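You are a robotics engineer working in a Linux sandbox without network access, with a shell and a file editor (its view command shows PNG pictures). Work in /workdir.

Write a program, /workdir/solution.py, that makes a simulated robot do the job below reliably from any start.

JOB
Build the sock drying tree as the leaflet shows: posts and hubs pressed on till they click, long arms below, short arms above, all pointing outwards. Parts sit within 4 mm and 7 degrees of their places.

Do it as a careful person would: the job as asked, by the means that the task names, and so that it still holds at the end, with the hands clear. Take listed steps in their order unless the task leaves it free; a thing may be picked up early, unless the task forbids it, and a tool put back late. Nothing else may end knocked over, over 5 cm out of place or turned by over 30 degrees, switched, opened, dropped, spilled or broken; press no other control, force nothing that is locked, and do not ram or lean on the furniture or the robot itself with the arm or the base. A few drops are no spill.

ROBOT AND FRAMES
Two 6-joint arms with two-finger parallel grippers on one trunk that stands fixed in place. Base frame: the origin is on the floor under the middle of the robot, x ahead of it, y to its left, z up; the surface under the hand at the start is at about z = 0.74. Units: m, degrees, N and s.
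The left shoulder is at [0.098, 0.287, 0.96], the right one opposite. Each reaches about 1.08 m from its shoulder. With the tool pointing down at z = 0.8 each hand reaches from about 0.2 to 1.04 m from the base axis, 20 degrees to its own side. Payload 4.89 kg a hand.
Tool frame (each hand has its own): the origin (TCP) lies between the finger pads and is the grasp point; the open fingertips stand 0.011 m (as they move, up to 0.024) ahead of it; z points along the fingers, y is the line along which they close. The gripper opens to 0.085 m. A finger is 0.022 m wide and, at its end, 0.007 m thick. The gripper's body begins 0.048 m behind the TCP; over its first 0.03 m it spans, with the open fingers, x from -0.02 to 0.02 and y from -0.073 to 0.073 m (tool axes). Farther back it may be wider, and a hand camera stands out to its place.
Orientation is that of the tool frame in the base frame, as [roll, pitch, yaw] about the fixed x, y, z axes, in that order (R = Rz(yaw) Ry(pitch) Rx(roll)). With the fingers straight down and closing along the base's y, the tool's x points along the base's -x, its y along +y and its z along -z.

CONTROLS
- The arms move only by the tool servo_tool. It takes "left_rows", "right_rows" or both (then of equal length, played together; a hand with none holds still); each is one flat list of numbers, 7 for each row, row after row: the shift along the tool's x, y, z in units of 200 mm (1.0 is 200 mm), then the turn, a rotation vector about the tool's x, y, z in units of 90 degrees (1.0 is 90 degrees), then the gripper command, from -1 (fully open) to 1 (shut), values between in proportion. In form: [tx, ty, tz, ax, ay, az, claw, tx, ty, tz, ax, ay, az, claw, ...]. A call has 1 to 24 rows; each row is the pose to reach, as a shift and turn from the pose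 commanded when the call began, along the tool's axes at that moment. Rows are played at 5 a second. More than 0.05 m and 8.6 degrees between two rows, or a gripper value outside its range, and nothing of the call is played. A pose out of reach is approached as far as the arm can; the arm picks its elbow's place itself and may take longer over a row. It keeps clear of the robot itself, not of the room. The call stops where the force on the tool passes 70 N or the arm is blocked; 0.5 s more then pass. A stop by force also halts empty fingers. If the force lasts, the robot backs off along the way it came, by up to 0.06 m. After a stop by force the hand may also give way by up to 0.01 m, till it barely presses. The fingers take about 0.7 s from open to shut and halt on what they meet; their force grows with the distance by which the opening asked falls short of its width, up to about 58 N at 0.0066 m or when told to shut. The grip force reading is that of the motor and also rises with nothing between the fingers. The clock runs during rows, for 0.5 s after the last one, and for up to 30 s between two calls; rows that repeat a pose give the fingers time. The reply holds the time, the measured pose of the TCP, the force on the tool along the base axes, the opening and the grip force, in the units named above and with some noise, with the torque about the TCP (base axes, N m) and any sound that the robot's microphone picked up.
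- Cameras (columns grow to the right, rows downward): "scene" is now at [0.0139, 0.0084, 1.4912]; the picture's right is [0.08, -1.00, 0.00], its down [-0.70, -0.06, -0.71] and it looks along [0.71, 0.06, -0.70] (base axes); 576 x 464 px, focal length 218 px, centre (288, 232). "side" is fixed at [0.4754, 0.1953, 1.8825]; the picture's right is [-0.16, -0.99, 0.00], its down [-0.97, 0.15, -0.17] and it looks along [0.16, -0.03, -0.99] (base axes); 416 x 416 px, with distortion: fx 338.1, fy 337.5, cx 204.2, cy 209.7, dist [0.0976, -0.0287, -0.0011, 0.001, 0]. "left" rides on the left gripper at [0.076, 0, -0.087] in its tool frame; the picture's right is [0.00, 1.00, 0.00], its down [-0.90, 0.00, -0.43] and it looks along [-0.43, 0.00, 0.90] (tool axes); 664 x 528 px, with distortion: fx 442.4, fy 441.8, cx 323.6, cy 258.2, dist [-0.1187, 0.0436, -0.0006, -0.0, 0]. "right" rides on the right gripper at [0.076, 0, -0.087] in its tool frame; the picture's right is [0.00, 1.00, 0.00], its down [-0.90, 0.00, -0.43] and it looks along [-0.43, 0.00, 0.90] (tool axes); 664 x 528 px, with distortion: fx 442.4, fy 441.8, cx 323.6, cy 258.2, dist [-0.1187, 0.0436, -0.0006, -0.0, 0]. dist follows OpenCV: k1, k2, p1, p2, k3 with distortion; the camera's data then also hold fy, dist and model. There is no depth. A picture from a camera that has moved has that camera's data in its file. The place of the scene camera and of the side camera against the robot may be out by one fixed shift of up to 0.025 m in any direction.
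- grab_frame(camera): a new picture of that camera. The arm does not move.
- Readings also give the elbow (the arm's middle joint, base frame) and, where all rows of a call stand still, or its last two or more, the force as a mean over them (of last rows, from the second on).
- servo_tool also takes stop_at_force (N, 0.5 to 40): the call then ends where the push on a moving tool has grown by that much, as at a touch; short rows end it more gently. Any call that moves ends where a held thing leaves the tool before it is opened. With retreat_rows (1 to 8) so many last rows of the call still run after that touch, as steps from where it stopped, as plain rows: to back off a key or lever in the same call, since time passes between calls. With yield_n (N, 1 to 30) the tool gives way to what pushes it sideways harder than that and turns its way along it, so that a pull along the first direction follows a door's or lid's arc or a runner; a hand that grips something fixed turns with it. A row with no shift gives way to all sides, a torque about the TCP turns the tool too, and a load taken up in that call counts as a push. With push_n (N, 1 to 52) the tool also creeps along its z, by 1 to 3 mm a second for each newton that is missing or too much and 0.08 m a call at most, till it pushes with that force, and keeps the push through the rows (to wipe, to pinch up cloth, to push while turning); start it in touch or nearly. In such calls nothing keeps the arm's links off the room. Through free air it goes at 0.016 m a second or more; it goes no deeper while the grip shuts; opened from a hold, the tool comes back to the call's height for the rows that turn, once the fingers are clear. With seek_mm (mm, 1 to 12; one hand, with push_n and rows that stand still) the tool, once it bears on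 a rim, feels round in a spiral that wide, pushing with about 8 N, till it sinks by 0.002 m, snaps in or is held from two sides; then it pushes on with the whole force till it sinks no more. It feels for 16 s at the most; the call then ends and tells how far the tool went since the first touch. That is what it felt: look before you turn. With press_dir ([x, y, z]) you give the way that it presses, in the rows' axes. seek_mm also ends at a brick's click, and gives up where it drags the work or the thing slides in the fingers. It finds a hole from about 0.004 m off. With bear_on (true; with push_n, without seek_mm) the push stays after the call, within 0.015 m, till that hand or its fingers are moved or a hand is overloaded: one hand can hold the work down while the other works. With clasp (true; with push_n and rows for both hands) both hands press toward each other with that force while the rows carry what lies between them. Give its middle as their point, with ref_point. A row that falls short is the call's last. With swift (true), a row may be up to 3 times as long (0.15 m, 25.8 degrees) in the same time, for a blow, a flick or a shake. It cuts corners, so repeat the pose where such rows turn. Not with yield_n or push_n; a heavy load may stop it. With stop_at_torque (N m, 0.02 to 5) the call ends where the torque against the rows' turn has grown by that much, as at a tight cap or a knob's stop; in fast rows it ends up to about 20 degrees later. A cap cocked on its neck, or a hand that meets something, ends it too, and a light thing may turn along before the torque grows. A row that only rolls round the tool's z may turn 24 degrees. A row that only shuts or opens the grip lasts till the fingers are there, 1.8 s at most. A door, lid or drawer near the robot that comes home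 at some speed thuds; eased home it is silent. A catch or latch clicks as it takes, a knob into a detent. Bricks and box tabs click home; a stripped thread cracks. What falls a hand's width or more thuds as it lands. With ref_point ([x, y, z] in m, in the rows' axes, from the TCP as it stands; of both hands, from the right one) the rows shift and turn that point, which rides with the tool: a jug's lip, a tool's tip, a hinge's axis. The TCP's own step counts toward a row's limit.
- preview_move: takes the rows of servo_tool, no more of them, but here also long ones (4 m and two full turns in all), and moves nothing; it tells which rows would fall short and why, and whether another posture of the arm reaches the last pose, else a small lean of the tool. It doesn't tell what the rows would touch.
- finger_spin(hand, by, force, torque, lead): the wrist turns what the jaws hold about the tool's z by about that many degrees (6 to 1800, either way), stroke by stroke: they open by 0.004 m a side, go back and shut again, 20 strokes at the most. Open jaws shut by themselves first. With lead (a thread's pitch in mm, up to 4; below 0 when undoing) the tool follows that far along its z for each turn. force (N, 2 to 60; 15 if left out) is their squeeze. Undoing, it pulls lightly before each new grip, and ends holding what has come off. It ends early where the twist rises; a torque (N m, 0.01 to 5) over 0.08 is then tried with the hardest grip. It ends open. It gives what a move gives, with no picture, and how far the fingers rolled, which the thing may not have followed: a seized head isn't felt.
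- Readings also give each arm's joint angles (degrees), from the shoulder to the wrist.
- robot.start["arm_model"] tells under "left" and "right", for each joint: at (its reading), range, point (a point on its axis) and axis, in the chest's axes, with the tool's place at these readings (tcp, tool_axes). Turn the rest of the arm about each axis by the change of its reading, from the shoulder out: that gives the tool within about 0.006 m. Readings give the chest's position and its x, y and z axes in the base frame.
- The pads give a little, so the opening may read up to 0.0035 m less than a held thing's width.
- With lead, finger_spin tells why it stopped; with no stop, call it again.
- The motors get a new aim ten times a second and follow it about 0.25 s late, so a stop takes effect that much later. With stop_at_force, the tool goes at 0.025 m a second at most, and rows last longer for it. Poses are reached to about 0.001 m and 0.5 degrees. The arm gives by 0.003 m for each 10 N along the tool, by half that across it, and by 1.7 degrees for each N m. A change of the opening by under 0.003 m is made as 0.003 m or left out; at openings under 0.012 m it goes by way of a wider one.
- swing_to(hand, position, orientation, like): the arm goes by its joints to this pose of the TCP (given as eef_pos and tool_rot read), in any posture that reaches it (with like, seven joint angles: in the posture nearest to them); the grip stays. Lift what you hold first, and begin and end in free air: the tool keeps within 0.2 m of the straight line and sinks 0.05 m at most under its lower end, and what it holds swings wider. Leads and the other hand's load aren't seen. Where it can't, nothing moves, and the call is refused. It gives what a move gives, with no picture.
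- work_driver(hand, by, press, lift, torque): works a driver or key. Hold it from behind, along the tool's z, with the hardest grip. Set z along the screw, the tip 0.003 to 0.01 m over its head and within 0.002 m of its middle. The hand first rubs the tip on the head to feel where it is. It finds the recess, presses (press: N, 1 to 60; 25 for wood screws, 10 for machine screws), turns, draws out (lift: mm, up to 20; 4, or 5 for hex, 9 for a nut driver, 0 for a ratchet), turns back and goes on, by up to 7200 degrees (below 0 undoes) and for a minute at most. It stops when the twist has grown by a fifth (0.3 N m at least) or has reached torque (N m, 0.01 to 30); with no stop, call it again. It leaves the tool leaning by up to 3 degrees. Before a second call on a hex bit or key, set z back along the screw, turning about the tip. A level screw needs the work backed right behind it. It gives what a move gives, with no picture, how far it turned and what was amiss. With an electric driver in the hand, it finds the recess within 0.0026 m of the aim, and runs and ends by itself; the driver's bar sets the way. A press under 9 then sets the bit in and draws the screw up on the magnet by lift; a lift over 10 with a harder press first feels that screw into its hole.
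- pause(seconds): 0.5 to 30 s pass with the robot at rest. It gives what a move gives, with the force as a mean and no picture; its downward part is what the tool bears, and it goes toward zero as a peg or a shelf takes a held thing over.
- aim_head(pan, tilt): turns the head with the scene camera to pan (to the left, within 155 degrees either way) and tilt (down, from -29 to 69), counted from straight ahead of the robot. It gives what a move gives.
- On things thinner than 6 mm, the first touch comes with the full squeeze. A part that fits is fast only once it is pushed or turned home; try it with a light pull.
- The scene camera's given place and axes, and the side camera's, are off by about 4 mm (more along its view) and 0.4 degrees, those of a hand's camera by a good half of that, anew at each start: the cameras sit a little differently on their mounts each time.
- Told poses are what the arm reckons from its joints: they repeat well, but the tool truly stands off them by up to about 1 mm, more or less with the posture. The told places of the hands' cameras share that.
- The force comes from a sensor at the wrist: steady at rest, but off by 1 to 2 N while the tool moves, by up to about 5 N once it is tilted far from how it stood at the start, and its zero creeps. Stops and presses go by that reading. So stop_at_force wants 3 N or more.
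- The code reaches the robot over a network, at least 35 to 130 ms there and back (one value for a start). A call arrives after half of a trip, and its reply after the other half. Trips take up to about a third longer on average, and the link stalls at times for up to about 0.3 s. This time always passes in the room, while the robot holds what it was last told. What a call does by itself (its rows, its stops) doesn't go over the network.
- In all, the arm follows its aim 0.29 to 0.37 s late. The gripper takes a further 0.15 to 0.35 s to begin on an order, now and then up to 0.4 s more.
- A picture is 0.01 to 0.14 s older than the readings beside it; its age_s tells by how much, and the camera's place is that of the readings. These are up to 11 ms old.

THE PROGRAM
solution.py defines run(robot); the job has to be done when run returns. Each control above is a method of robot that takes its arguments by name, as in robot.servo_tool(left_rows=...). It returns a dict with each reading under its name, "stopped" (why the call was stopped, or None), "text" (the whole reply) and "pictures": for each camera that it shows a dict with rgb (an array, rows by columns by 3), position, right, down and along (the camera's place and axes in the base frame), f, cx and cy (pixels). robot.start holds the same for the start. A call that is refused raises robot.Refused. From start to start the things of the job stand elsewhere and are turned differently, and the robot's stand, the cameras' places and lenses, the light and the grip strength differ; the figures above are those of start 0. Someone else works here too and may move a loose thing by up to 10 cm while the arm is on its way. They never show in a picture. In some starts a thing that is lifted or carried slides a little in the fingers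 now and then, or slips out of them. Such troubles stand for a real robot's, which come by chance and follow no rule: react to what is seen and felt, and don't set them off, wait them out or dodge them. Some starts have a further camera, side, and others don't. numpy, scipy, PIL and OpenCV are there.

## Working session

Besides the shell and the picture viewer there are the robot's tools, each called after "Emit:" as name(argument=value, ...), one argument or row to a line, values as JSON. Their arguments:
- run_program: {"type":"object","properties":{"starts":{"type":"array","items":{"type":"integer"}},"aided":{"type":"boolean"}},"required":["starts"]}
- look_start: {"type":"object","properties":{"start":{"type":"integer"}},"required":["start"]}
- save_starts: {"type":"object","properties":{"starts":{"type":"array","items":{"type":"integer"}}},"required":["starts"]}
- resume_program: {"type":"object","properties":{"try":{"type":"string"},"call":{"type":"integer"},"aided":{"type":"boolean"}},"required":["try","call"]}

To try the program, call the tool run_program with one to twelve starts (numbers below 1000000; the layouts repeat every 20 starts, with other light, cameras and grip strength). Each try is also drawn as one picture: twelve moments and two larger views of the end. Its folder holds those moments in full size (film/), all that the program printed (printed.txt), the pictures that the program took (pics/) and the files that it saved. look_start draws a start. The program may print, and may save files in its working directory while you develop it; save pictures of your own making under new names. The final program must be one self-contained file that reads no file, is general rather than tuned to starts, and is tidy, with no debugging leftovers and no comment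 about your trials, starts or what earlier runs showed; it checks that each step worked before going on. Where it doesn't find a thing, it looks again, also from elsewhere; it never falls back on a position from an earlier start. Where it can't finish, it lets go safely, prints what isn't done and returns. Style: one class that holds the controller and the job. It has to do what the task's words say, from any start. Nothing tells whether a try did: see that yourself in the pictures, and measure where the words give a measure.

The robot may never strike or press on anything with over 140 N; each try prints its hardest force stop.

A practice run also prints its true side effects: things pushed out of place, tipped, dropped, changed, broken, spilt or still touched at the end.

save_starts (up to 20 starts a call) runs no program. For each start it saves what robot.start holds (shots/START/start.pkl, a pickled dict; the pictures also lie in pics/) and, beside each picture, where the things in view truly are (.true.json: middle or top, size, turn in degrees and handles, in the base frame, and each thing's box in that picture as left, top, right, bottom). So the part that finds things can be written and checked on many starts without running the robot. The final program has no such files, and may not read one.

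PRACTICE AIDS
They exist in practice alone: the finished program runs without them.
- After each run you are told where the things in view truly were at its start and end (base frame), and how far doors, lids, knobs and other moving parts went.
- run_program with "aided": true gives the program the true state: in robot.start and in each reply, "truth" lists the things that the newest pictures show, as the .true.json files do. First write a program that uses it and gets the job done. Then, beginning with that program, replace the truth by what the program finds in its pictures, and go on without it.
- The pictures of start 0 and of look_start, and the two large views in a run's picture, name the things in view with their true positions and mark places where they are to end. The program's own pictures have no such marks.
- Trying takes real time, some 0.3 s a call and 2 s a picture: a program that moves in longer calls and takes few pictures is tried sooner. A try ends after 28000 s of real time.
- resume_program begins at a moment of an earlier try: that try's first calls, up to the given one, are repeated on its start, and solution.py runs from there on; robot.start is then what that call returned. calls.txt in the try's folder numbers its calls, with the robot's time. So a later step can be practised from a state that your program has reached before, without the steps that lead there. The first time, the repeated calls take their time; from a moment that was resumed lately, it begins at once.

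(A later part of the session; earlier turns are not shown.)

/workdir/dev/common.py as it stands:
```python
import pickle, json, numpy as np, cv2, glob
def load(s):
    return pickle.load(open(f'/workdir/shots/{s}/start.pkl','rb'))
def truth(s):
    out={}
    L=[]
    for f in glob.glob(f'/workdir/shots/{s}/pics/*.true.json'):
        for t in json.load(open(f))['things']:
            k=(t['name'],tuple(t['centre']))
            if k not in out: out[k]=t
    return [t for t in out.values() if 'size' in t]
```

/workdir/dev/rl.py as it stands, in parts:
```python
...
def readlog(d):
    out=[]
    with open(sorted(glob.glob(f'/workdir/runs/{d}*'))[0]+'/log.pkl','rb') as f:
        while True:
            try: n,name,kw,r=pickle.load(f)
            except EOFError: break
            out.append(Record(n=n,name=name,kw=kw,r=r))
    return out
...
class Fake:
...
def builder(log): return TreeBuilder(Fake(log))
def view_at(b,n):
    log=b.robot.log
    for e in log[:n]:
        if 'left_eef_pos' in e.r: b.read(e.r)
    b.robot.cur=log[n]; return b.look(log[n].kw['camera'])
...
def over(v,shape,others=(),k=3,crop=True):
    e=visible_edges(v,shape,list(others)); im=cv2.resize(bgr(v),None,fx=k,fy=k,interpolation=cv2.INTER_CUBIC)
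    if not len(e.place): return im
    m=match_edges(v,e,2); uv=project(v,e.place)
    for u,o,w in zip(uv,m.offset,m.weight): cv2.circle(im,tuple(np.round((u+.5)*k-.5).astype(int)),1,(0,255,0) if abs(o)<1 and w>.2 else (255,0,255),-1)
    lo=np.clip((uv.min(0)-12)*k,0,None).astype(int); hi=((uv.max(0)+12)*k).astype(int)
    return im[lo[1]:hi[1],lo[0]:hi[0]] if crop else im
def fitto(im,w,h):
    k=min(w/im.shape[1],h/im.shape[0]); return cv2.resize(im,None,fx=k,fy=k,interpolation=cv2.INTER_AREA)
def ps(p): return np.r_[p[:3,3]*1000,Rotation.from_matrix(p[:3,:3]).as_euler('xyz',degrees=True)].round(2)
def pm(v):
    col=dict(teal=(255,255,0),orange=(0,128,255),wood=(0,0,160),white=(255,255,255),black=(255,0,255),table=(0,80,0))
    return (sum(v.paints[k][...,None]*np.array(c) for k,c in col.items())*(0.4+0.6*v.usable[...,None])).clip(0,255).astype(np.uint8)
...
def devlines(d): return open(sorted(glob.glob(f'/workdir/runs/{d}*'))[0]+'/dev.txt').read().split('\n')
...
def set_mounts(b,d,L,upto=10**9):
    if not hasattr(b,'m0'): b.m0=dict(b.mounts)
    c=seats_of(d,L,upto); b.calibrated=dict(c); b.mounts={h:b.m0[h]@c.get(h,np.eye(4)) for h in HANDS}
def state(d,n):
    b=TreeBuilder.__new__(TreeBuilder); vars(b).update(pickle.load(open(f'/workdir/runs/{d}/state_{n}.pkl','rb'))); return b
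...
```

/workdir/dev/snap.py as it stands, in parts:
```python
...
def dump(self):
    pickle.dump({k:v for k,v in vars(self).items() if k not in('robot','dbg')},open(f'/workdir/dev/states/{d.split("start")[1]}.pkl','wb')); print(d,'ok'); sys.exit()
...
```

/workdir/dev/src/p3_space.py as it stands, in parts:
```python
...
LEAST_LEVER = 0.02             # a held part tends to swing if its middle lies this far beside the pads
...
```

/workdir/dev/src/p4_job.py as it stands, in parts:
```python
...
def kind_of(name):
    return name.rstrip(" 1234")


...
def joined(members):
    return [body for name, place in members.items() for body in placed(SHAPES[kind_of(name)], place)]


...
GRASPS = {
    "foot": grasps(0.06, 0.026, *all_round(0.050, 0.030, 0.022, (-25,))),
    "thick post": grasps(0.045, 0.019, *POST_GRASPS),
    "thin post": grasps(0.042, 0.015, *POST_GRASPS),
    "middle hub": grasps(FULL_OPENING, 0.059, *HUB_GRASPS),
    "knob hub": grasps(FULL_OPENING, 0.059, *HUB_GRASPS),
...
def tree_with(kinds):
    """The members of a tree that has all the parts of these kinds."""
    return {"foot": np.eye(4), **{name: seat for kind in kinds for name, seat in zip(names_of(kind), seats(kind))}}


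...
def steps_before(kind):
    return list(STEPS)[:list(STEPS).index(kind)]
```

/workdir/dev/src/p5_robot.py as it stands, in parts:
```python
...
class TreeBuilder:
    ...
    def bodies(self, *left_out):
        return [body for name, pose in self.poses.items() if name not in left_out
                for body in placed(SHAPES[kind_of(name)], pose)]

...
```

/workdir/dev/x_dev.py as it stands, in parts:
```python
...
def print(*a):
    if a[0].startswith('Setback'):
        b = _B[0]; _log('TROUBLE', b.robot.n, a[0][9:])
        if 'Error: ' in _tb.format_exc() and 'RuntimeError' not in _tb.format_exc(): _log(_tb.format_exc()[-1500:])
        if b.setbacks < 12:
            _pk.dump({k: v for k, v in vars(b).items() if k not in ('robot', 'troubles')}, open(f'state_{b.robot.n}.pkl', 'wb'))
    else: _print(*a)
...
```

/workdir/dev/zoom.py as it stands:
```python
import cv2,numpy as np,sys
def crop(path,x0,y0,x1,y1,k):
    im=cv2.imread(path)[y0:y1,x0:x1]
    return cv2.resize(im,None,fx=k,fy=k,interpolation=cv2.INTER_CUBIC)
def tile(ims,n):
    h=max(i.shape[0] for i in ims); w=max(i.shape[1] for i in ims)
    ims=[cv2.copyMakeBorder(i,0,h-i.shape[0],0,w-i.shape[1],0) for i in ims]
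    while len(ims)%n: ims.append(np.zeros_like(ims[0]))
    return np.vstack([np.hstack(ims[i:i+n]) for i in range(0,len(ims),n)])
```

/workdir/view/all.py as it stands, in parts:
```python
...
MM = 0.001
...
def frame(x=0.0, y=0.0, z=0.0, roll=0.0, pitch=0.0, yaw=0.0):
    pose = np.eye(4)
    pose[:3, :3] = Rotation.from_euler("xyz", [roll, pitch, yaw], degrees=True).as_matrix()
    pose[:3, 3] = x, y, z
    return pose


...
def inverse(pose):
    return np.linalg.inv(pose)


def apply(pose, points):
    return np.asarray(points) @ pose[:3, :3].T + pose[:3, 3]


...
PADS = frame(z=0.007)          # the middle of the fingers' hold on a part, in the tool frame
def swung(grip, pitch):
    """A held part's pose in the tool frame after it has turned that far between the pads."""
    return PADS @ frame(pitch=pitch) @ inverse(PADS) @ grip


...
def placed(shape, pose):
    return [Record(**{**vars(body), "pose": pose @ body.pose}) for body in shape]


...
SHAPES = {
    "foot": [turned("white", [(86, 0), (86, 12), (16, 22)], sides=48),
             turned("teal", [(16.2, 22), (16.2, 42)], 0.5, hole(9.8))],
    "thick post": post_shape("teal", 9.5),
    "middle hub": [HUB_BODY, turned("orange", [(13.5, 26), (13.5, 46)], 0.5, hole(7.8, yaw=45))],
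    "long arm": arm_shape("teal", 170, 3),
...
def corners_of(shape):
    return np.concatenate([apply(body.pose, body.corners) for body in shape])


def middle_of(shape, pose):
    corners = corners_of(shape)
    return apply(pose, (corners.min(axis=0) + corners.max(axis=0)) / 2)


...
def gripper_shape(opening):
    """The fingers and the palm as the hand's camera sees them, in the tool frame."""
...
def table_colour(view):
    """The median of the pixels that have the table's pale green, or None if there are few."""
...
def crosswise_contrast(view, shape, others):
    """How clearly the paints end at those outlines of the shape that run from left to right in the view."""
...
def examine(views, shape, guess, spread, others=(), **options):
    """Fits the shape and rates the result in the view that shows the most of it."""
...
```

```bash
cd /workdir/dev; sed -n 60,100p rl.py; cat src/p2*
```

```text
            v=eval(m[2]); h=L[int(m[1])].kw['camera']
            if int(m[1])<=upto: out[h]=out.get(h,np.eye(4))@frame(*np.array(v[:3])*MM,*v[3:])
    return out
def events(d,what):
    out=[]
    for l in devlines(d):
        m=re.match(r'\s*\[(\d+)\] '+what+r' ([a-z ]+\d?) \[([^\]]*)\] sc (\S+) f (\S+)',l)
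        if m: v=eval(m[3]); out.append(Record(n=int(m[1]),name=m[2].strip(),pose=frame(*np.array(v[:3])*MM,*v[3:]),v=v,sc=float(m[4]),f=float(m[5])))
    return out

def set_mounts(b,d,L,upto=10**9):
    if not hasattr(b,'m0'): b.m0=dict(b.mounts)
    c=seats_of(d,L,upto); b.calibrated=dict(c); b.mounts={h:b.m0[h]@c.get(h,np.eye(4)) for h in HANDS}
def state(d,n):
    b=TreeBuilder.__new__(TreeBuilder); vars(b).update(pickle.load(open(f'/workdir/runs/{d}/state_{n}.pkl','rb'))); return b
def _log(*a): print(*a)
def _ps(p): return ps(p).round(1).tolist()

# ---------------------------------------------------------------------------------------------
# Pictures
# ---------------------------------------------------------------------------------------------

PAINTS = ("teal", "orange", "wood", "white", "black")

# How far the pose of a thing may be off: in mm along and degrees about level axes.
ON_TABLE = (6, 6, 0.3, 0.05, 0.05, 5)
NEAR_TABLE = (8, 8, 3, 0.3, 0.3, 8)    # as a camera that is not calibrated sees it
IN_SEAT = (2, 2, 3, 2, 3, 3)
ANYHOW = (8, 8, 6, 6, 6, 8)


def ramp(values, low, high):
    return np.clip((values - low) / (high - low), 0, 1)


def paint_maps(rgb, table):
    """How much each pixel looks like each paint, judged against the colour of the table top."""
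    logs = np.log(np.maximum(cv2.GaussianBlur(rgb, (0, 0), 1.0), 0) + 4)
    relative = logs - np.log(table + 4).astype(np.float32)
    red, blue = relative[..., 0] - relative[..., 1], relative[..., 2] - relative[..., 1]
    light, warm = relative.mean(axis=2), ramp(red - blue, 0.25, 0.45)
    orange = ramp(red + 0.4 * np.maximum(blue, -0.5) + 0.1 * np.maximum(light, -0.3), 0.26, 0.32)
    maps = {"teal": ramp(np.maximum(blue, 0) - red, 0.12, 0.32), "orange": orange, "wood": warm * (1 - orange)}
    neutral = (1 - warm) * (1 - orange) * ramp(red + blue / 2 + 0.2 * np.maximum(light, 0), 0.05, 0.12)
    maps["white"] = neutral * ramp(light, -0.55, -0.3)
    maps["black"] = neutral - maps["white"]
    maps["table"] = np.clip(1 - sum(maps.values()), 0, 1) * ramp(light, -1.0, -0.6)
    return maps


@lru_cache(maxsize=4)
def lens_maps(width, height, fx, fy, cx, cy, distortion, border):
    real = np.array([[fx, 0, cx], [0, fy, cy], [0, 0, 1]])
    ideal = np.array([[fx, 0, cx + border], [0, fx, cy + border], [0, 0, 1]])
    size = (width + 2 * border, height + 2 * border)
    columns, rows = cv2.initUndistortRectifyMap(real, np.array(distortion), None, ideal, size, cv2.CV_32FC1)
    return columns, rows, (columns > 1) & (columns < width - 2) & (rows > 1) & (rows < height - 2)


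def told_pose(picture):
    """The camera's pose as the robot gives it."""
    pose = frame(*picture["position"])
    pose[:3, :3] = Rotation.from_matrix(np.array([picture[k] for k in ("right", "down", "along")]).T).as_matrix()
    return pose


def pinhole_view(picture, pose, border=24):
    """The picture freed of distortion."""
    height, width = picture["rgb"].shape[:2]
    columns, rows, framed = lens_maps(width, height, picture["f"], picture.get("fy", picture["f"]), picture["cx"],
                                      picture["cy"], tuple(picture.get("dist", np.zeros(5))), border)
    rgb = cv2.remap(picture["rgb"], columns, rows, cv2.INTER_CUBIC, borderMode=cv2.BORDER_REPLICATE)
    return Record(rgb=rgb.astype(np.float32), framed=framed, usable=framed, pose=pose, f=picture["f"],
                  centre=np.array([picture["cx"], picture["cy"]]) + border)


def without(view, shape):
    """The view with the pixels that the shape covers left out."""
    return Record(**{**vars(view), "usable": view.usable & (render(view, shape) == 0)})


def table_colour(view):
    """The median of the pixels that have the table's pale green, or None if there are few."""
    pixels = cv2.blur(view.rgb, (5, 5))[view.usable][::7]
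    logs = np.log(np.maximum(pixels, 0) + 4)
    greenness = logs[:, 1] - (logs[:, 0] + logs[:, 2]) / 2
    chosen = (greenness > 0.07) & (greenness < 0.25) & (pixels[:, 1] > 60) & (np.abs(logs[:, 0] - logs[:, 2]) < 0.3)
    return np.median(pixels[chosen], axis=0) if chosen.mean() > 0.1 else None


def project(view, points, pose=None):
    pose = view.pose if pose is None else pose
    local = (np.asarray(points) - pose[:3, 3]) @ pose[:3, :3]
    return view.centre + view.f * local[..., :2] / np.maximum(local[..., 2:], 0.005)


def on_level(view, pixels, height):
    """Where the pixels' rays meet the level plane at that height."""
    pixels = np.asarray(pixels, float)
    rays = np.concatenate([(pixels - view.centre) / view.f, np.ones_like(pixels[..., :1])], -1) @ view.pose[:3, :3].T
    return view.pose[:3, 3] + rays * (height - view.pose[2, 3]) / np.minimum(rays[..., 2:], -0.01)


def sample(image, pixels):
    if not pixels.size:
        return np.zeros(pixels.shape[:2])
    return cv2.remap(np.asarray(image, np.float32), np.ascontiguousarray(pixels, np.float32), None, cv2.INTER_LINEAR)


def fill(image, pixels, value):
    outline = np.clip(pixels * 16, -2e5, 2e5).round().astype(np.int32)
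    cv2.fillConvexPoly(image, cv2.convexHull(outline), value, shift=4)


def render(view, shape, others=()):
    """A picture that holds the number of each paint, from one on; the others' numbers are negative."""
    image = np.zeros(view.usable.shape, np.int16)
    bodies = [(body, 1) for body in shape] + [(body, -1) for body in others]
    eye, along = view.pose[:3, 3], view.pose[:3, 2]
    for body, sign in sorted(bodies, key=lambda item: -np.linalg.norm(apply(item[0].pose, item[0].middle) - eye)):
        corners = apply(body.pose, body.corners)
        if ((corners - eye) @ along).max() > 0.02:
            fill(image, project(view, corners), sign * (PAINTS.index(body.paint) + 1))
    return image


def grown(mask, size):
    return cv2.dilate(mask.astype(np.uint8), np.ones((size, size))) > 0


def crossing(body, eye, points):
    """Where the rays from the eye enter the body, as a share of the way to the points."""
    back = inverse(body.pose)
    start = apply(back, eye)
    outside = body.planes[:, :3] @ start + body.planes[:, 3]
    rate = (apply(back, points) - start) @ body.planes[:, :3].T
    share = -outside / np.where(np.abs(rate) < 1e-12, 1e-12, rate)
    enter = np.where(rate < 0, share, 0).max(axis=1)
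    leave = np.where(rate >= 0, share, np.inf).min(axis=1)
    return np.where(enter < leave, enter, np.inf)


def ray_gap(eye, points, place):
    """How far the rays from the eye through the points pass from the place."""
    return np.linalg.norm(np.cross(unit(points - eye), place - eye), axis=1)


def visible_edges(view, shape, others):
    """Points on the shape's outlines and hole rims that the camera can see.

    glance says how flatly the face beside each point is seen; such faces mirror their surroundings.
    """
    eye = view.pose[:3, 3]
    pieces = []
    for number, body in enumerate(shape):
        local_eye = apply(inverse(body.pose), eye)
        for is_rim, samples in enumerate((body.edges, body.rims)):
            place, along, normal_a, normal_b = samples.transpose(1, 0, 2)
            sight = unit(local_eye - place)
            facing_a, facing_b = (normal_a * sight).sum(1), (normal_b * sight).sum(1)
            outward = unit(np.cross(along, sight))
            outward *= np.sign((outward * (normal_b if is_rim else normal_a + normal_b)).sum(1))[:, None]
            shown = (facing_a > 0 if is_rim else facing_a * facing_b < 0) & (np.abs((sight * along).sum(1)) < 0.985)
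            place = apply(body.pose, place + outward * body.rounding * (not is_rim))
            labels = np.tile([number, PAINTS.index(body.paint), is_rim], (len(place), 1))
            pieces.append(np.column_stack([place, outward @ body.pose[:3, :3].T, along @ body.pose[:3, :3].T,
                                           1 - np.maximum(facing_a, facing_b), labels])[shown])
    rows = np.concatenate(pieces)
    rows = rows[sample(~grown(~view.usable, 5), project(view, rows[None, :, :3]))[0] > 0.99]
    place, outward, along, glance = rows[:, :3], rows[:, 3:6], rows[:, 6:9], rows[:, 9]
    owner, paint, is_rim = rows[:, 10:].astype(int).T
    shown = np.ones(len(rows), bool)
    for number, body in enumerate(shape + others if len(rows) else []):
        if ray_gap(eye, place, apply(body.pose, body.middle)).min() < np.linalg.norm(body.half) + MM:
            inner, outer = (crossing(body, eye, place + side * outward * 0.7 * MM) for side in (-1, 1))
            blends_in = (paint == PAINTS.index(body.paint)) & (is_rim == 0) & (outer < 1.3)
            shown &= (owner == number) | (np.minimum(inner, outer) > 0.99) & ~blends_in
    return Record(place=place[shown], outward=outward[shown], along=along[shown], glance=glance[shown],
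                  paint=paint[shown], is_rim=is_rim[shown] == 1)


def match_edges(view, edges, reach):
    """Looks across each edge point, up to reach pixels each way, for the edge in the picture."""
    pixels = project(view, edges.place)
    along = unit(project(view, edges.place + 0.1 * MM * edges.along) - pixels)
    across = along[:, ::-1] * [1, -1]
    across *= np.sign(((project(view, edges.place + 0.1 * MM * edges.outward) - pixels) * across).sum(1))[:, None]
    steps = np.arange(-2 * round(reach) - 2, 2 * round(reach) + 3) / 2

    def profile(image, offset):
        line = pixels[:, None] + (steps + offset)[None, :, None] * across[:, None]
        return sum(sample(image, line + k * along[:, None]) for k in (-1, 0, 1)) / 3

    change = profile(view.rgb, 0.75) - profile(view.rgb, -0.75)
    strength = np.linalg.norm(change, axis=2)
    weight = np.zeros_like(strength)
    for number in np.unique(edges.paint):
        inside, outside = (profile(view.paints[PAINTS[number]], offset) for offset in (-2, 2))
        contrast = 1 - outside * (0.4 if PAINTS[number] in ("white", "wood") else 0.9)
        contrast = np.where(edges.is_rim[:, None], np.where(change.sum(2) < 0, 1, 0.3), contrast)
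        inside = np.maximum(inside, 0.05 + 0.45 * ramp(edges.glance, 0.4, 0.6)[:, None])
        weight = np.where((edges.paint == number)[:, None], inside * contrast, weight)
    peak = np.zeros(strength.shape, bool)
    peak[:, 1:-1] = (strength[:, 1:-1] >= strength[:, :-2]) & (strength[:, 1:-1] > strength[:, 2:])
    score = peak * np.sqrt(np.maximum(strength - 5, 0)) * weight
    best = np.clip((score * np.exp(-0.5 * (steps / reach) ** 2)).argmax(axis=1), 1, len(steps) - 2)
    before, at, after = (strength[np.arange(len(best)), best + k] for k in (-1, 0, 1))
    offset = steps[best] + 0.25 * np.clip((before - after) / np.minimum(before - 2 * at + after, -1e-6), -1, 1)
    return Record(pixels=pixels + offset[:, None] * across, across=across, offset=offset,
                  weight=ramp(score[np.arange(len(best)), best], 0.5, 4.0))


def fit(views, shape, guess, spread, others=(), reaches=(8, 5, 3, 2), pivot=np.eye(4), mount_spread=(), flanks=1.0):
    """Fits the shape's pose to the edges in the views.

    spread says how far the guess may be off: in mm along and degrees about the axes of the pivot,
    a frame in the shape.  With mount_spread the camera's seat on the hand is fitted as well.
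    Gives the pose, that seat, the share of the expected edges that were found in place, and their weight.
    """
    scale = np.array([*spread, *mount_spread]) * np.tile([MM] * 3 + [np.pi / 180] * 3, 1 + bool(mount_spread))
    values, base, back = np.zeros(len(scale) + 1), guess @ pivot, inverse(pivot)
    cameras = [view.pose for view in views]
    error = weight = worth = np.zeros(0)

    def poses(values):
        moves = values[:-1] * scale
        return base @ twist(moves[:6]) @ back, twist(moves[6:]) if mount_spread else np.eye(4)

    def misfit(values):
        pose, seat = poses(values)
        halo = 0.3 * values[-1]
        return np.concatenate([((project(view, apply(pose, points), camera @ seat) - match.pixels)
                                * match.across).sum(1) + halo for view, camera, points, match in matches])

    for reach in reaches:
        pose, seat = poses(values)
        matches = []
        for view, camera in zip(views, cameras):
            view = Record(**{**vars(view), "pose": camera @ seat})
            edges = visible_edges(view, placed(shape, pose), list(others))
            if len(edges.place):
                matches.append((view, camera, apply(inverse(pose), edges.place), match_edges(view, edges, reach)))
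        if not matches:
            break
        weight = np.concatenate([match.weight for *_, match in matches])
        worth = np.concatenate([np.where(np.abs(match.across[:, 0]) > 0.7, flanks, 1) for *_, match in matches])
        for _ in range(5):
            error = misfit(values)
            slope = np.stack([misfit(values + step) - error for step in 0.01 * np.eye(len(values))], 1) / 0.01
            trust = 0.5 * weight * worth / (1 + (error / (0.25 * reach)) ** 2)
            values = values - np.linalg.solve(slope.T @ (trust[:, None] * slope) + np.eye(len(values)),
                                              slope.T @ (trust * error) + values)
        error = misfit(values)
    pose, seat = poses(values)
    found = np.sum((np.abs(error) < 1.0) & (weight > 0.2)) / max(len(error), 20)
    return Record(pose=pose, seat=seat, found=found, support=np.exp(-0.5 * (error / 0.6) ** 2) @ (weight * worth))


def agreement(view, shape, others=()):
    """Gives how well the picture's paints fill the shape and end at it, and how much of it is in sight."""
    whole, labels = render(view, shape) > 0, render(view, shape, others)
    inside = (labels > 0) & view.usable
    if inside.sum() < 30:
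        return 0.0, 0.0
    around = grown(inside, 11) & ~grown(whole, 3) & view.usable
    scores, weights = [], []
    for number in np.unique(labels[inside]):
        paint, area, rim = view.paints[PAINTS[number - 1]], inside & (labels == number), around & (labels != -number)
        scores.append(paint[area].mean() - 0.4 * paint[rim].sum() / max(rim.sum(), 30))
        weights.append(np.sqrt(area.sum()))
    corners = project(view, corners_of(shape))
    score = np.exp(np.average(np.log(np.maximum(scores, 0.02)), weights=weights))
    return score, sample(view.framed, corners[None]).mean() * inside.sum() / whole.sum()


def crosswise_contrast(view, shape, others):
    """How clearly the paints end at those outlines of the shape that run from left to right in the view."""
    edges = visible_edges(view, shape, others)
    pixels = project(view, edges.place)
    across = unit(project(view, edges.place + 0.1 * MM * edges.outward) - pixels)
    lines = pixels[:, None] + np.array([-3, -1.5, 1.5, 3])[:, None] * across[:, None]
    weight = ~edges.is_rim * (np.abs(across[:, 1]) > 0.7) * np.where(edges.glance > 0.6, 0.2, 1)
    return sum(weight @ (sample(view.paints[PAINTS[number]], lines) @ [1, 1, -1, -1] * (edges.paint == number))
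               for number in np.unique(edges.paint))


def best_matches(view, free_paints, shape, postures, seed, size):
    """Slides pictures of the shape in each posture over the seed pixel; gives the poses that match best.

    size is the shape's width in pixels; the work is done at a scale that makes it about 60.
    """
    scale = min(1.0, 60 / size)
    small = Record(pose=view.pose, f=view.f * scale, centre=(view.centre - seed) * scale + 80,
                   usable=np.ones((160, 160)))
    warp = np.column_stack([scale * np.eye(2), 80 - scale * seed])
    known = cv2.warpAffine(view.usable.astype(np.float32), warp, (160, 160))
    paints = {number: cv2.warpAffine(cv2.GaussianBlur(free_paints[paint], (0, 0), 0.4 / scale), warp, (160, 160))
              for number, paint in enumerate(PAINTS, 1) if any(body.paint == paint for body in shape)}
    level = TABLE + 0.02
    matches = []
    for posture in postures:
        pose = frame(*on_level(view, seed, level)[:2], TABLE) @ posture
        labels = render(small, placed(shape, pose))
        left, top, width, height = cv2.boundingRect(grown(labels, 5).astype(np.uint8))
        labels = labels[top:top + height, left:left + width]
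        rim = grown(labels, 5) & (labels == 0)
        score, total = 0, 1e-9
        for number in set(paints) & set(np.unique(labels)):
            area = labels == number
            kernel = (area / area.sum() - 0.7 * rim / max(rim.sum(), 1)).astype(np.float32)
            score += np.sqrt(area.sum()) * cv2.matchTemplate(paints[number] + 0.4 * (1 - known), kernel, cv2.TM_CCORR)
            total += np.sqrt(area.sum())
        if np.ndim(score):
            rows, columns = np.nonzero(grown(labels, 3))
            rows, columns = np.clip(80 - rows, 0, score.shape[0] - 1), np.clip(80 - columns, 0, score.shape[1] - 1)
            best = score[rows, columns].argmax()
            shift = np.array([columns[best] - left, rows[best] - top]) / scale
            move = on_level(view, seed + shift, level) - on_level(view, seed, level)
            matches.append((score[rows[best], columns[best]] / total, shifted(pose, *move)))
    matches.sort(key=lambda match: -match[0])
    chosen = []
    for score, pose in matches:
        if score > max(0.25, matches[0][0] - 0.15) and all(angle(pose, other) > 25 for other in chosen):
            chosen.append(pose)
    return chosen[:5]


def examine(views, shape, guess, spread, others=(), **options):
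    """Fits the shape and rates the result in the view that shows the most of it."""
    result = fit(views, shape, guess, spread, others, **options)
    result.score, result.in_sight = max((agreement(view, placed(shape, result.pose), others) for view in views),
                                        key=lambda rating: rating[1])
    result.is_good = result.score > 0.5 and result.found > 0.45 and result.in_sight > 0.1
    result.merit = result.score + result.found
    return result


def level_pivot(shape, pose):
    """A frame in the shape that lies at its middle and stands level while the shape has that pose."""
    return inverse(pose) @ frame(*middle_of(shape, pose))


def detect(view, shape, postures, spread, others, area):
    """All the places in the view, and in that area of the map, where the shape rests in one of the postures."""
    others, results = list(others), []
    width = np.linalg.norm(np.ptp(corners_of(shape), axis=0))
    places = on_level(view, np.indices(view.usable.shape[::-1]).T, TABLE + 0.02)
    sizes = width * view.f / np.linalg.norm(places - view.pose[:3, 3], axis=2)

    def unexplained():
        labels = render(view, others)
        return {paint: view.paints[paint] * (view.usable & ~grown(labels == number, 5))
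                for number, paint in enumerate(PAINTS, 1)}

    paints = unexplained()
    blobs = cv2.GaussianBlur(paints[shape[0].paint], (0, 0), 0.003 * sizes.max() / width)
    _, labels, boxes, _ = cv2.connectedComponentsWithStats((blobs > 0.5).astype(np.uint8))
    extent = boxes[:, 2:4].max(axis=1)[labels] / sizes
    untried = (blobs > 0.5) & (extent > 0.3) & (extent < 2.5) & map_value(area, places)
    for _ in range(12):
        if not untried.any():
            break
        seed = np.array(cv2.minMaxLoc(cv2.blur(blobs, (15, 15)) * untried)[3])
        size = sizes[seed[1], seed[0]]
        fits = [examine([view], shape, guess, spread, others, reaches=(size / 16, 5, 3, 2),
                        pivot=level_pivot(shape, guess))
                for guess in best_matches(view, paints, shape, postures, seed, size)]
        best = max(fits, key=lambda result: result.merit, default=None)
        if best and best.is_good and best.in_sight > 0.25:
            results.append(best)
            others += placed(shape, best.pose)
            paints = unexplained()
            untried &= ~grown(render(view, placed(shape, best.pose)), 11)
        untried &= cv2.circle(np.ones(untried.shape, np.uint8), seed.tolist(), round(size / 2.5), 0, -1) > 0
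    return results
```

```bash
cd /workdir/dev; cat > t53.py <<'E'
from rl import *
ims=[]
for d,n,ns in [('024_start126',180,(180,183)),('024_start126',206,(206,209)),('024_start136',308,(308,))]:
    L=readlog(d); b=state(d,n); b.robot=Fake(L)
    for k in ns:
        v=view_at(b,k); hand=L[k].kw['camera']; ld=b.loads[hand]; shape=SHAPES[kind_of(ld.name)]; tool=b.tools[hand]
        others=b.bodies()+placed(gripper_shape(b.widths[hand]+.001),tool); v.usable=v.framed
        r=examine([v],shape,tool@ld.grip,(0.1, 1, 0.1, 0.3, 0.1, 0.3),others,reaches=(6,3,2),pivot=inverse(ld.grip)@PADS)
        print(d,k,'score %.2f found %.2f sight %.2f'%(r.score,r.found,r.in_sight),b.table_colours[hand], table_colour(v))
        ims+= [fitto(over(v,placed(shape,r.pose),others,k=1,crop=False),400,330),fitto(pm(v),400,330)]
    del L
cv2.imwrite('../view/a.png',tile(ims,4))
E
python t53.py
```

```text
024_start126 180 score 0.93 found 0.79 sight 0.64 [ 95.64 103.16  89.36] [ 95.56 103.08  89.32]
024_start126 183 score 0.93 found 0.72 sight 0.64 [119.84 129.04 112.16] [119.8  128.96 112.08]
024_start126 206 score 0.93 found 0.71 sight 0.63 [104.88 113.04  98.04] [104.8  112.96  98.  ]
024_start126 209 score 0.93 found 0.69 sight 0.63 [111.6  120.24 104.32] [111.52 120.2  104.28]
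024_start136 308 score 0.88 found 0.55 sight 0.76 [107.84 115.4  101.32] [108.16 115.68 101.6 ]
```

View /workdir/view/a.png

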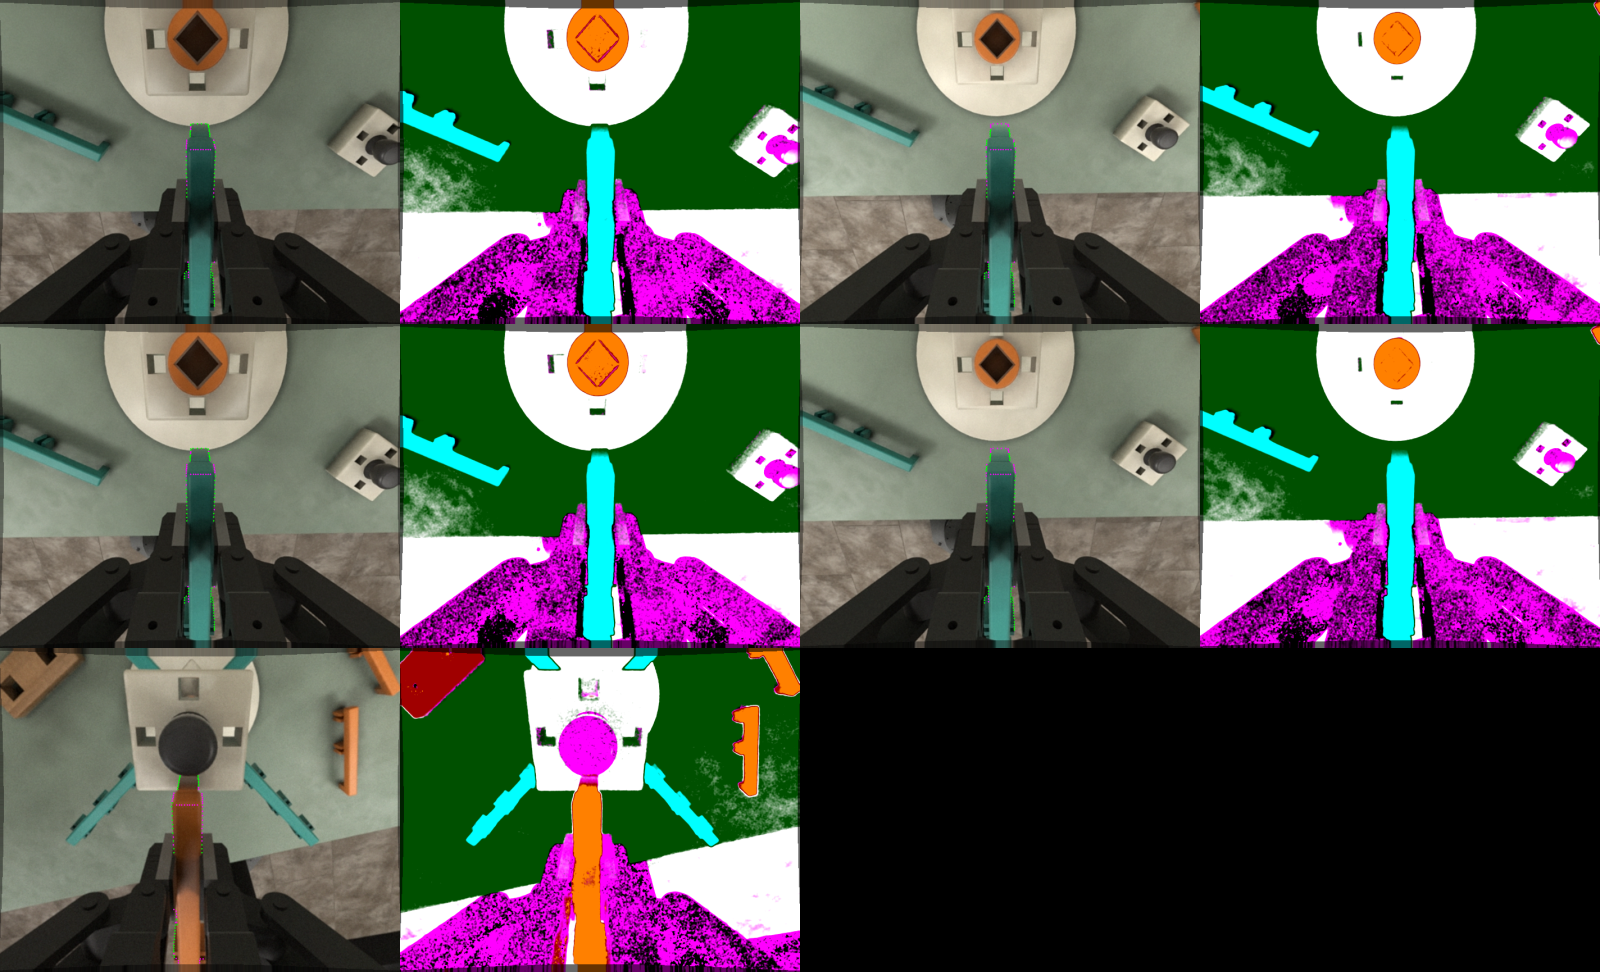

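```bash
cd /workdir/dev; cat > t54.py <<'E'
from rl import *
ims=[]
for d,n,ns in [('024_start126',180,(180,183)),('024_start126',206,(206,209)),('024_start136',308,(308,))]:
    L=readlog(d); b=state(d,n); b.robot=Fake(L)
    for k in ns:
        view=view_at(b,k); hand=L[k].kw['camera']; load=b.loads[hand]; shape=SHAPES[kind_of(load.name)]; tool=b.tools[hand]
        others=b.bodies()+placed(gripper_shape(b.widths[hand]+.001),tool); view.usable=view.framed
        lever = middle_of(shape, load.grip)[0]; swings = abs(lever) > LEAST_LEVER
        def slid(grip, x=0, z=0, swing=0): return frame(x * MM, 0, z * MM) @ swung(grip, -np.sign(lever) * swing)
        def fitted(grip, spread, reaches, flanks=1.0):
            result = examine([view], shape, tool @ grip, spread, others, reaches=reaches, pivot=inverse(grip) @ PADS, flanks=flanks)
            result.grip = inverse(tool) @ result.pose; return result
        centred = fitted(load.grip, (0.1, 1, 0.1, 0.3, 0.1, 0.3), (6, 3, 2)).grip
        amounts = np.arange(-2, 12, 0.5)
        grips = [slid(centred, swing=amount) if swings else slid(centred, z=amount) for amount in amounts]
        contrasts = np.array([crosswise_contrast(view, placed(shape, tool @ grip), others) for grip in grips])
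        spread = (0.3, 0.5, 0.3, 0.3, 0.5, 0.3) if swings else (0.3, 0.5, 1, 0.3, 0.3, 0.3)
        i=np.argmax(contrasts - 0.07 * np.abs(amounts)); r = fitted(grips[i], spread, (3, 2, 2), 0.1)
        print(d,k,swings,amounts[i],contrasts.round(1),'score %.2f found %.2f sight %.2f'%(r.score,r.found,r.in_sight),ps(inverse(PADS)@r.grip@inverse(load.grip)@PADS))
        im=over(view,placed(shape,r.pose),others,k=3,crop=False); ims.append(im[650:1250,900:1200])
    del L
cv2.imwrite('../view/a.png',tile(ims,5))
E
python t54.py
```

```text
024_start126 180 True 5.0 [ 0.5  0.3 -0.3 -0.6 -0.   0.3 -0.4 -1.2 -0.6 -0.1  0.2 -0.6 -0.8  0.3  1.1  0.7  0.1  0.   0.  -0.  -0.1 -0.2 -0.2 -0.1  0.1  0.3  0.4  0.5] score 0.89 found 0.35 sight 0.67 [-0.02 -0.02 -0.01 -0.09  4.91 -0.2 ]
024_start126 183 True 0.0 [ 0.7  0.6  0.1  0.2  0.6  0.1 -0.9 -1.3 -0.7 -0.2  0.  -0.3 -0.8 -0.4  0.5  0.7  0.2  0.   0.1  0.1  0.1  0.1  0.1  0.1  0.1  0.2  0.3  0.5] score 0.93 found 0.65 sight 0.64 [-0.01 -0.03 -0.   -0.05 -0.07 -0.19]
024_start126 206 True 5.5 [ 0.5  0.4  0.2  0.6  0.9  0.2 -1.3 -1.8 -1.2 -0.5  0.  -0.3 -1.4 -0.9  1.1  1.9  0.9  0.1  0.1  0.2  0.3  0.2 -0.  -0.1  0.   0.4  0.5  0.7] score 0.88 found 0.35 sight 0.67 [-0.02  0.01  0.   -0.07  5.46 -0.18]
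024_start126 209 True 5.5 [ 1.   0.9  0.8  1.1  1.3  0.3 -1.3 -1.8 -1.3 -0.5  0.1 -0.4 -1.5 -1.1  0.9  1.7  0.9  0.1  0.   0.   0.1  0.2  0.2  0.2  0.2  0.2  0.4  0.4] score 0.88 found 0.36 sight 0.67 [-0.02  0.02  0.   -0.05  5.47 -0.19]
024_start136 308 True 6.0 [-0.   0.4 -0.1 -0.  -0.   0.   0.   0.   0.   0.   0.1  0.1  0.2  0.4  0.8  1.4  1.6  1.6  1.1  0.6  0.1  0.   0.   0.   0.   0.   0.   0. ] score 0.82 found 0.24 sight 0.79 [-0.02  0.17  0.01 -0.08  5.98  0.1 ]
```

View /workdir/view/a.png

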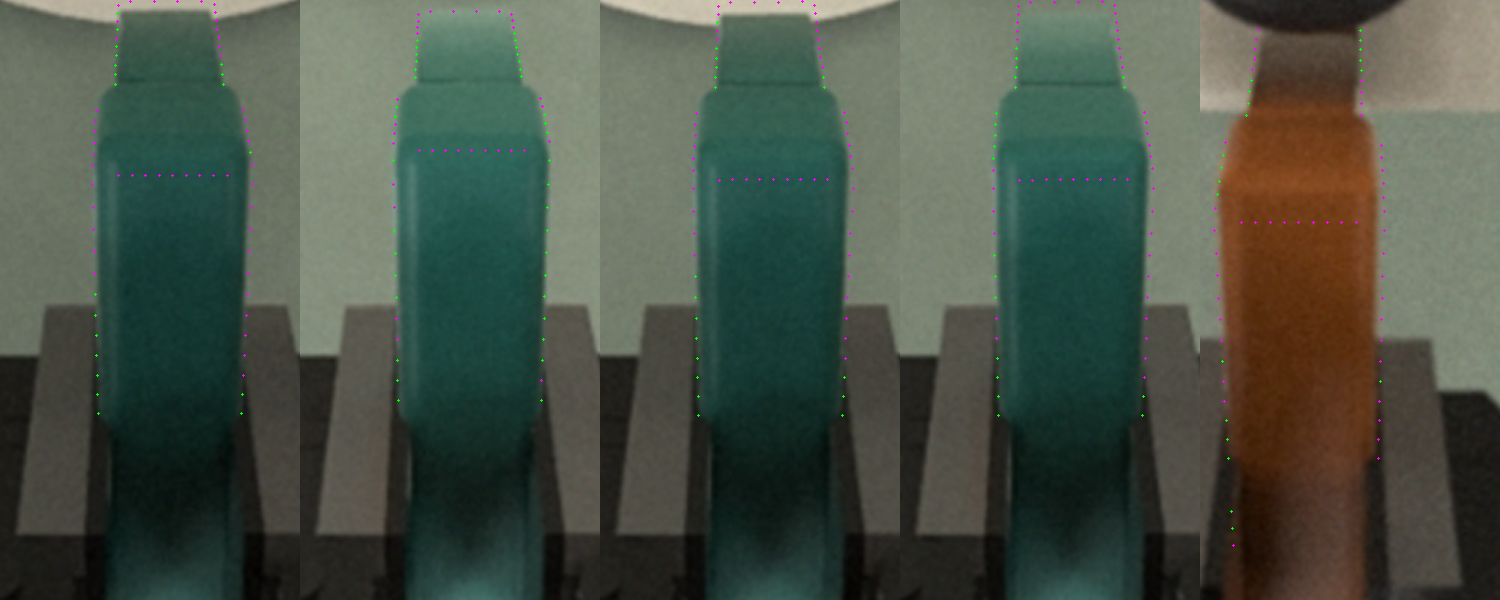

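```bash
cd /workdir/dev; grep -l "weigh_up\|crosswise" *.py; ls -lt t*.py | head -20; ls ../runs | wc -l; ls -d ../runs/0{17,18,19,20,21,23,24}*/log.pkl | wc -l; df -h /workdir | tail -1
```

```text
dry.py
e1.py
e2.py
e3.py
final_v1.py
sol_015.py
t27.py
t5.py
t54.py
x_dev.py
-rw-r--r-- 1 agent agent 1727 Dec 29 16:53 t54.py
-rw-r--r-- 1 agent agent  804 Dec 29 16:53 t53.py
-rw-r--r-- 1 agent agent  435 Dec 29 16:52 t50.py
-rw-r--r-- 1 agent agent 2048 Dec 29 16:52 t52.py
-rw-r--r-- 1 agent agent 1421 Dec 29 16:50 t51.py
-rw-r--r-- 1 agent agent  652 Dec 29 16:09 t49.py
-rw-r--r-- 1 agent agent  609 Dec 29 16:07 t48.py
-rw-r--r-- 1 agent agent 1112 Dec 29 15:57 t47.py
-rw-r--r-- 1 agent agent  991 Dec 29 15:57 t46.py
-rw-r--r-- 1 agent agent  748 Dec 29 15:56 t45.py
-rw-r--r-- 1 agent agent 1869 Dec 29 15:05 t44.py
-rw-r--r-- 1 agent agent 1600 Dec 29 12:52 t43.py
-rw-r--r-- 1 agent agent  986 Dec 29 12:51 t42.py
-rw-r--r-- 1 agent agent  929 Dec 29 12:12 t41.py
-rw-r--r-- 1 agent agent  941 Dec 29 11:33 t40.py
-rw-r--r-- 1 agent agent 1551 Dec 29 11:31 t39.py
-rw-r--r-- 1 agent agent  330 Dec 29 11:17 t38.py
-rw-r--r-- 1 agent agent  899 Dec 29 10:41 t37.py
-rw-r--r-- 1 agent agent  103 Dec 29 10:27 t36.py
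-rw-r--r-- 1 agent agent  836 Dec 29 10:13 t35.py
54
44
/dev/vda        252G  8.5G   73G  11% /ls: cannot access '../runs/018*/log.pkl': No such file or directory
ls: cannot access '../runs/019*/log.pkl': No such file or directory
```

```bash
cd /workdir/dev; cat t27.py; python - <<'E'
from rl import *
L=readlog('024_start126')
print([t for t in L[180].r['truth']][:12])
E
```

```text
from rl import *
sys.argv=[sys.argv[0],'0.1','(.3,.2)']+sys.argv[1:]
import t24
for d in sys.argv[3:]:
    for kind,v,tool,g0,others in t24.cases(d):
        shape=SHAPES[kind]; e=middle_of(shape,g0)[0]; t=time.time()
        piv=inverse(g0)@frame(z=.007)
        r=fit([v],shape,tool@g0,(.1,1,.1,.3,.1,.3),others,reaches=(6,3,2),pivot=piv)
        P=np.arange(-2,12,.5); swing=abs(e)>.02
        poses=[r.pose@piv@(frame(pitch=-np.sign(e)*p) if swing else frame(z=p*MM))@inverse(piv) for p in P]
        s=np.array([crosswise_contrast(v,placed(shape,p),others) for p in poses])
        k=(s-0.05*abs(P)).argmax(); far=np.abs(P-P[k])>1.3
        r=fit([v],shape,poses[k],(.3,.5,.3,.3,.5,.3) if swing else (.3,.5,1,.3,.3,.3),others,reaches=(3,2,2),pivot=piv,flanks=.1)
        q=ps(frame(z=-.007)@inverse(tool)@r.pose@inverse(g0)@frame(z=.007))
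        print(f'({P[k]} s{s[k]:.1f} alt {P[far][s[far].argmax()]} s{s[far].max():.1f} > {q[0]:.1f} {q[2]:.1f} {q[4]:.1f} f{r.found:.2f})',end=' ')
[{'name': 'round foot', 'centre': [0.716, -0.1, 0.761], 'size': [0.172, 0.168, 0.042], 'yaw': -90.0, 'tilt': 0, 'foot_top_z': [0.74, 0.782]}, {'name': 'long arm', 'centre': [0.643, 0.082, 0.757], 'size': [0.175, 0.02, 0.034], 'yaw': 62.0, 'tilt': 0, 'foot_top_z': [0.74, 0.774]}, {'name': 'long arm', 'centre': [0.602, 0.201, 0.757], 'size': [0.175, 0.02, 0.034], 'yaw': 179.0, 'tilt': 0, 'foot_top_z': [0.74, 0.774]}, {'name': 'long arm', 'centre': [0.861, 0.0, 0.757], 'size': [0.175, 0.02, 0.034], 'yaw': -45.0, 'tilt': 0, 'foot_top_z': [0.74, 0.774]}, {'name': 'long arm', 'centre': [0.589, -0.099, 0.904], 'size': [0.175, 0.02, 0.034], 'yaw': 179.0, 'tilt': 0, 'foot_top_z': [0.887, 0.921]}, {'name': 'short arm', 'centre': [0.78, -0.359, 0.757], 'size': [0.124, 0.02, 0.034], 'yaw': 135.0, 'tilt': 0, 'foot_top_z': [0.74, 0.774]}, {'name': 'short arm', 'centre': [0.706, -0.433, 0.757], 'size': [0.124, 0.02, 0.034], 'yaw': 71.0, 'tilt': 0, 'foot_top_z': [0.74, 0.774]}, {'name': 'short arm', 'centre': [0.643, -0.559, 0.757], 'size': [0.124, 0.02, 0.034], 'yaw': -23.0, 'tilt': 0, 'foot_top_z': [0.74, 0.774]}, {'name': 'short arm', 'centre': [0.929, -0.548, 0.757], 'size': [0.124, 0.02, 0.034], 'yaw': 8.0, 'tilt': 0, 'foot_top_z': [0.74, 0.774]}, {'name': 'thick post', 'centre': [0.716, -0.1, 0.812], 'size': [0.019, 0.019, 0.1], 'yaw': 0.0, 'tilt': 0, 'foot_top_z': [0.762, 0.862]}, {'name': 'middle hub', 'centre': [0.716, -0.1, 0.867], 'size': [0.059, 0.059, 0.046], 'yaw': -1.0, 'tilt': 0, 'foot_top_z': [0.844, 0.89]}, {'name': 'thin post', 'centre': [0.853, 0.231, 0.79], 'size': [0.021, 0.021, 0.1], 'yaw': -128.0, 'tilt': 0, 'foot_top_z':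 [0.74, 0.84]}]
```

```bash
cd /workdir/dev; cat > t55.py <<'E'
# per weigh_up of a swinging load: true tilt, and contrast / found at each candidate swing
from rl import *
out=[]
for d in sys.argv[2:]:
    d=d.rstrip('/').split('/')[-1]
    L=readlog(d); b=builder(L); foot=None
    if not any(e.r.get('truth') for e in L[:60]): continue
    for l in devlines(d):
        if m:=re.match(r'\s*\[(\d+)\] (sight|calibrate) foot \[([^\]]*)\]',l): v=eval(m[3]); foot=frame(*np.array(v[:3])*MM,*v[3:])
        if m:=re.match(r'\[(\d+) t=\S+\] pick (\w+) (.*) (\d+)$',l):
            hand,name=m[2],m[3]; kind=kind_of(name); grip=inverse(GRASPS[kind].tools[int(m[4])]); shape=SHAPES[kind]
        if (m:=re.match(r'\s*\[(\d+)\] load ',l)) and kind!='foot':
            k=int(m[1]); set_mounts(b,d,L,k); view=view_at(b,k); tool=b.tools[hand]; view.usable=view.framed
            mid=middle_of(shape,tool@grip); T=[t for t in L[k].r['truth'] if t['name']==kind]
            if not T: continue
            t=min(T,key=lambda t:np.linalg.norm(t['centre']-mid))
            if np.linalg.norm(t['centre']-mid)>.03: continue
            others=placed(joined(tree_with(steps_before(kind))),foot) if np.linalg.norm((mid-foot[:3,3])[:2])<.14 and mid[2]>.82 else []
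            others+=placed(gripper_shape(b.widths[hand]+.001),tool)
            lever = middle_of(shape, grip)[0]; swings = abs(lever) > LEAST_LEVER
            if not swings: continue
            def fitted(grip, spread, reaches, flanks=1.0):
                result = examine([view], shape, tool @ grip, spread, others, reaches=reaches, pivot=inverse(grip) @ PADS, flanks=flanks)
                result.grip = inverse(tool) @ result.pose; return result
            centred = fitted(grip, (0.1, 1, 0.1, 0.3, 0.1, 0.3), (6, 3, 2)).grip
            amounts = np.arange(-2, 12, 0.5); grips=[swung(centred,-np.sign(lever)*a) for a in amounts]
            con=np.array([crosswise_contrast(view, placed(shape, tool @ g), others) for g in grips])
            R=[fitted(g,(0.3, 0.5, 0.3, 0.3, 0.5, 0.3),(3,2,2),.1) for g in grips[::2]]
            out.append(dict(d=d,k=k,kind=kind,lever=lever,tilt=t['tilt'],nominal=np.degrees(np.arccos(min(1,(tool@grip)[2,2]))),dz=t['centre'][2]-apply(tool@grip,corners_of(shape))[:,2][[apply(tool@grip,corners_of(shape))[:,2].argmin(),apply(tool@grip,corners_of(shape))[:,2].argmax()]].mean(),con=con,found=[r.found for r in R],support=[r.support for r in R],score=[r.score for r in R],est=[np.degrees(np.arccos(min(1,r.pose[2,2]))) for r in R]))
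    print(d,len(out),flush=True); del L,b
pickle.dump(out,open(sys.argv[1],'wb'))
E
(timeout 560 python t55.py ../view/w1.pkl ../runs/024_start12* > ../view/w1.txt 2>&1 &); timeout 560 python t55.py ../view/w2.pkl ../runs/024_start13*; cat ../view/w1.txt
```

```text
024_start130 20
024_start132 49
024_start133 67
024_start135 85
024_start136 106
024_start138 124
024_start120 17
024_start122 35
024_start125 54
024_start126 78
024_start128 95
024_start129 112
```

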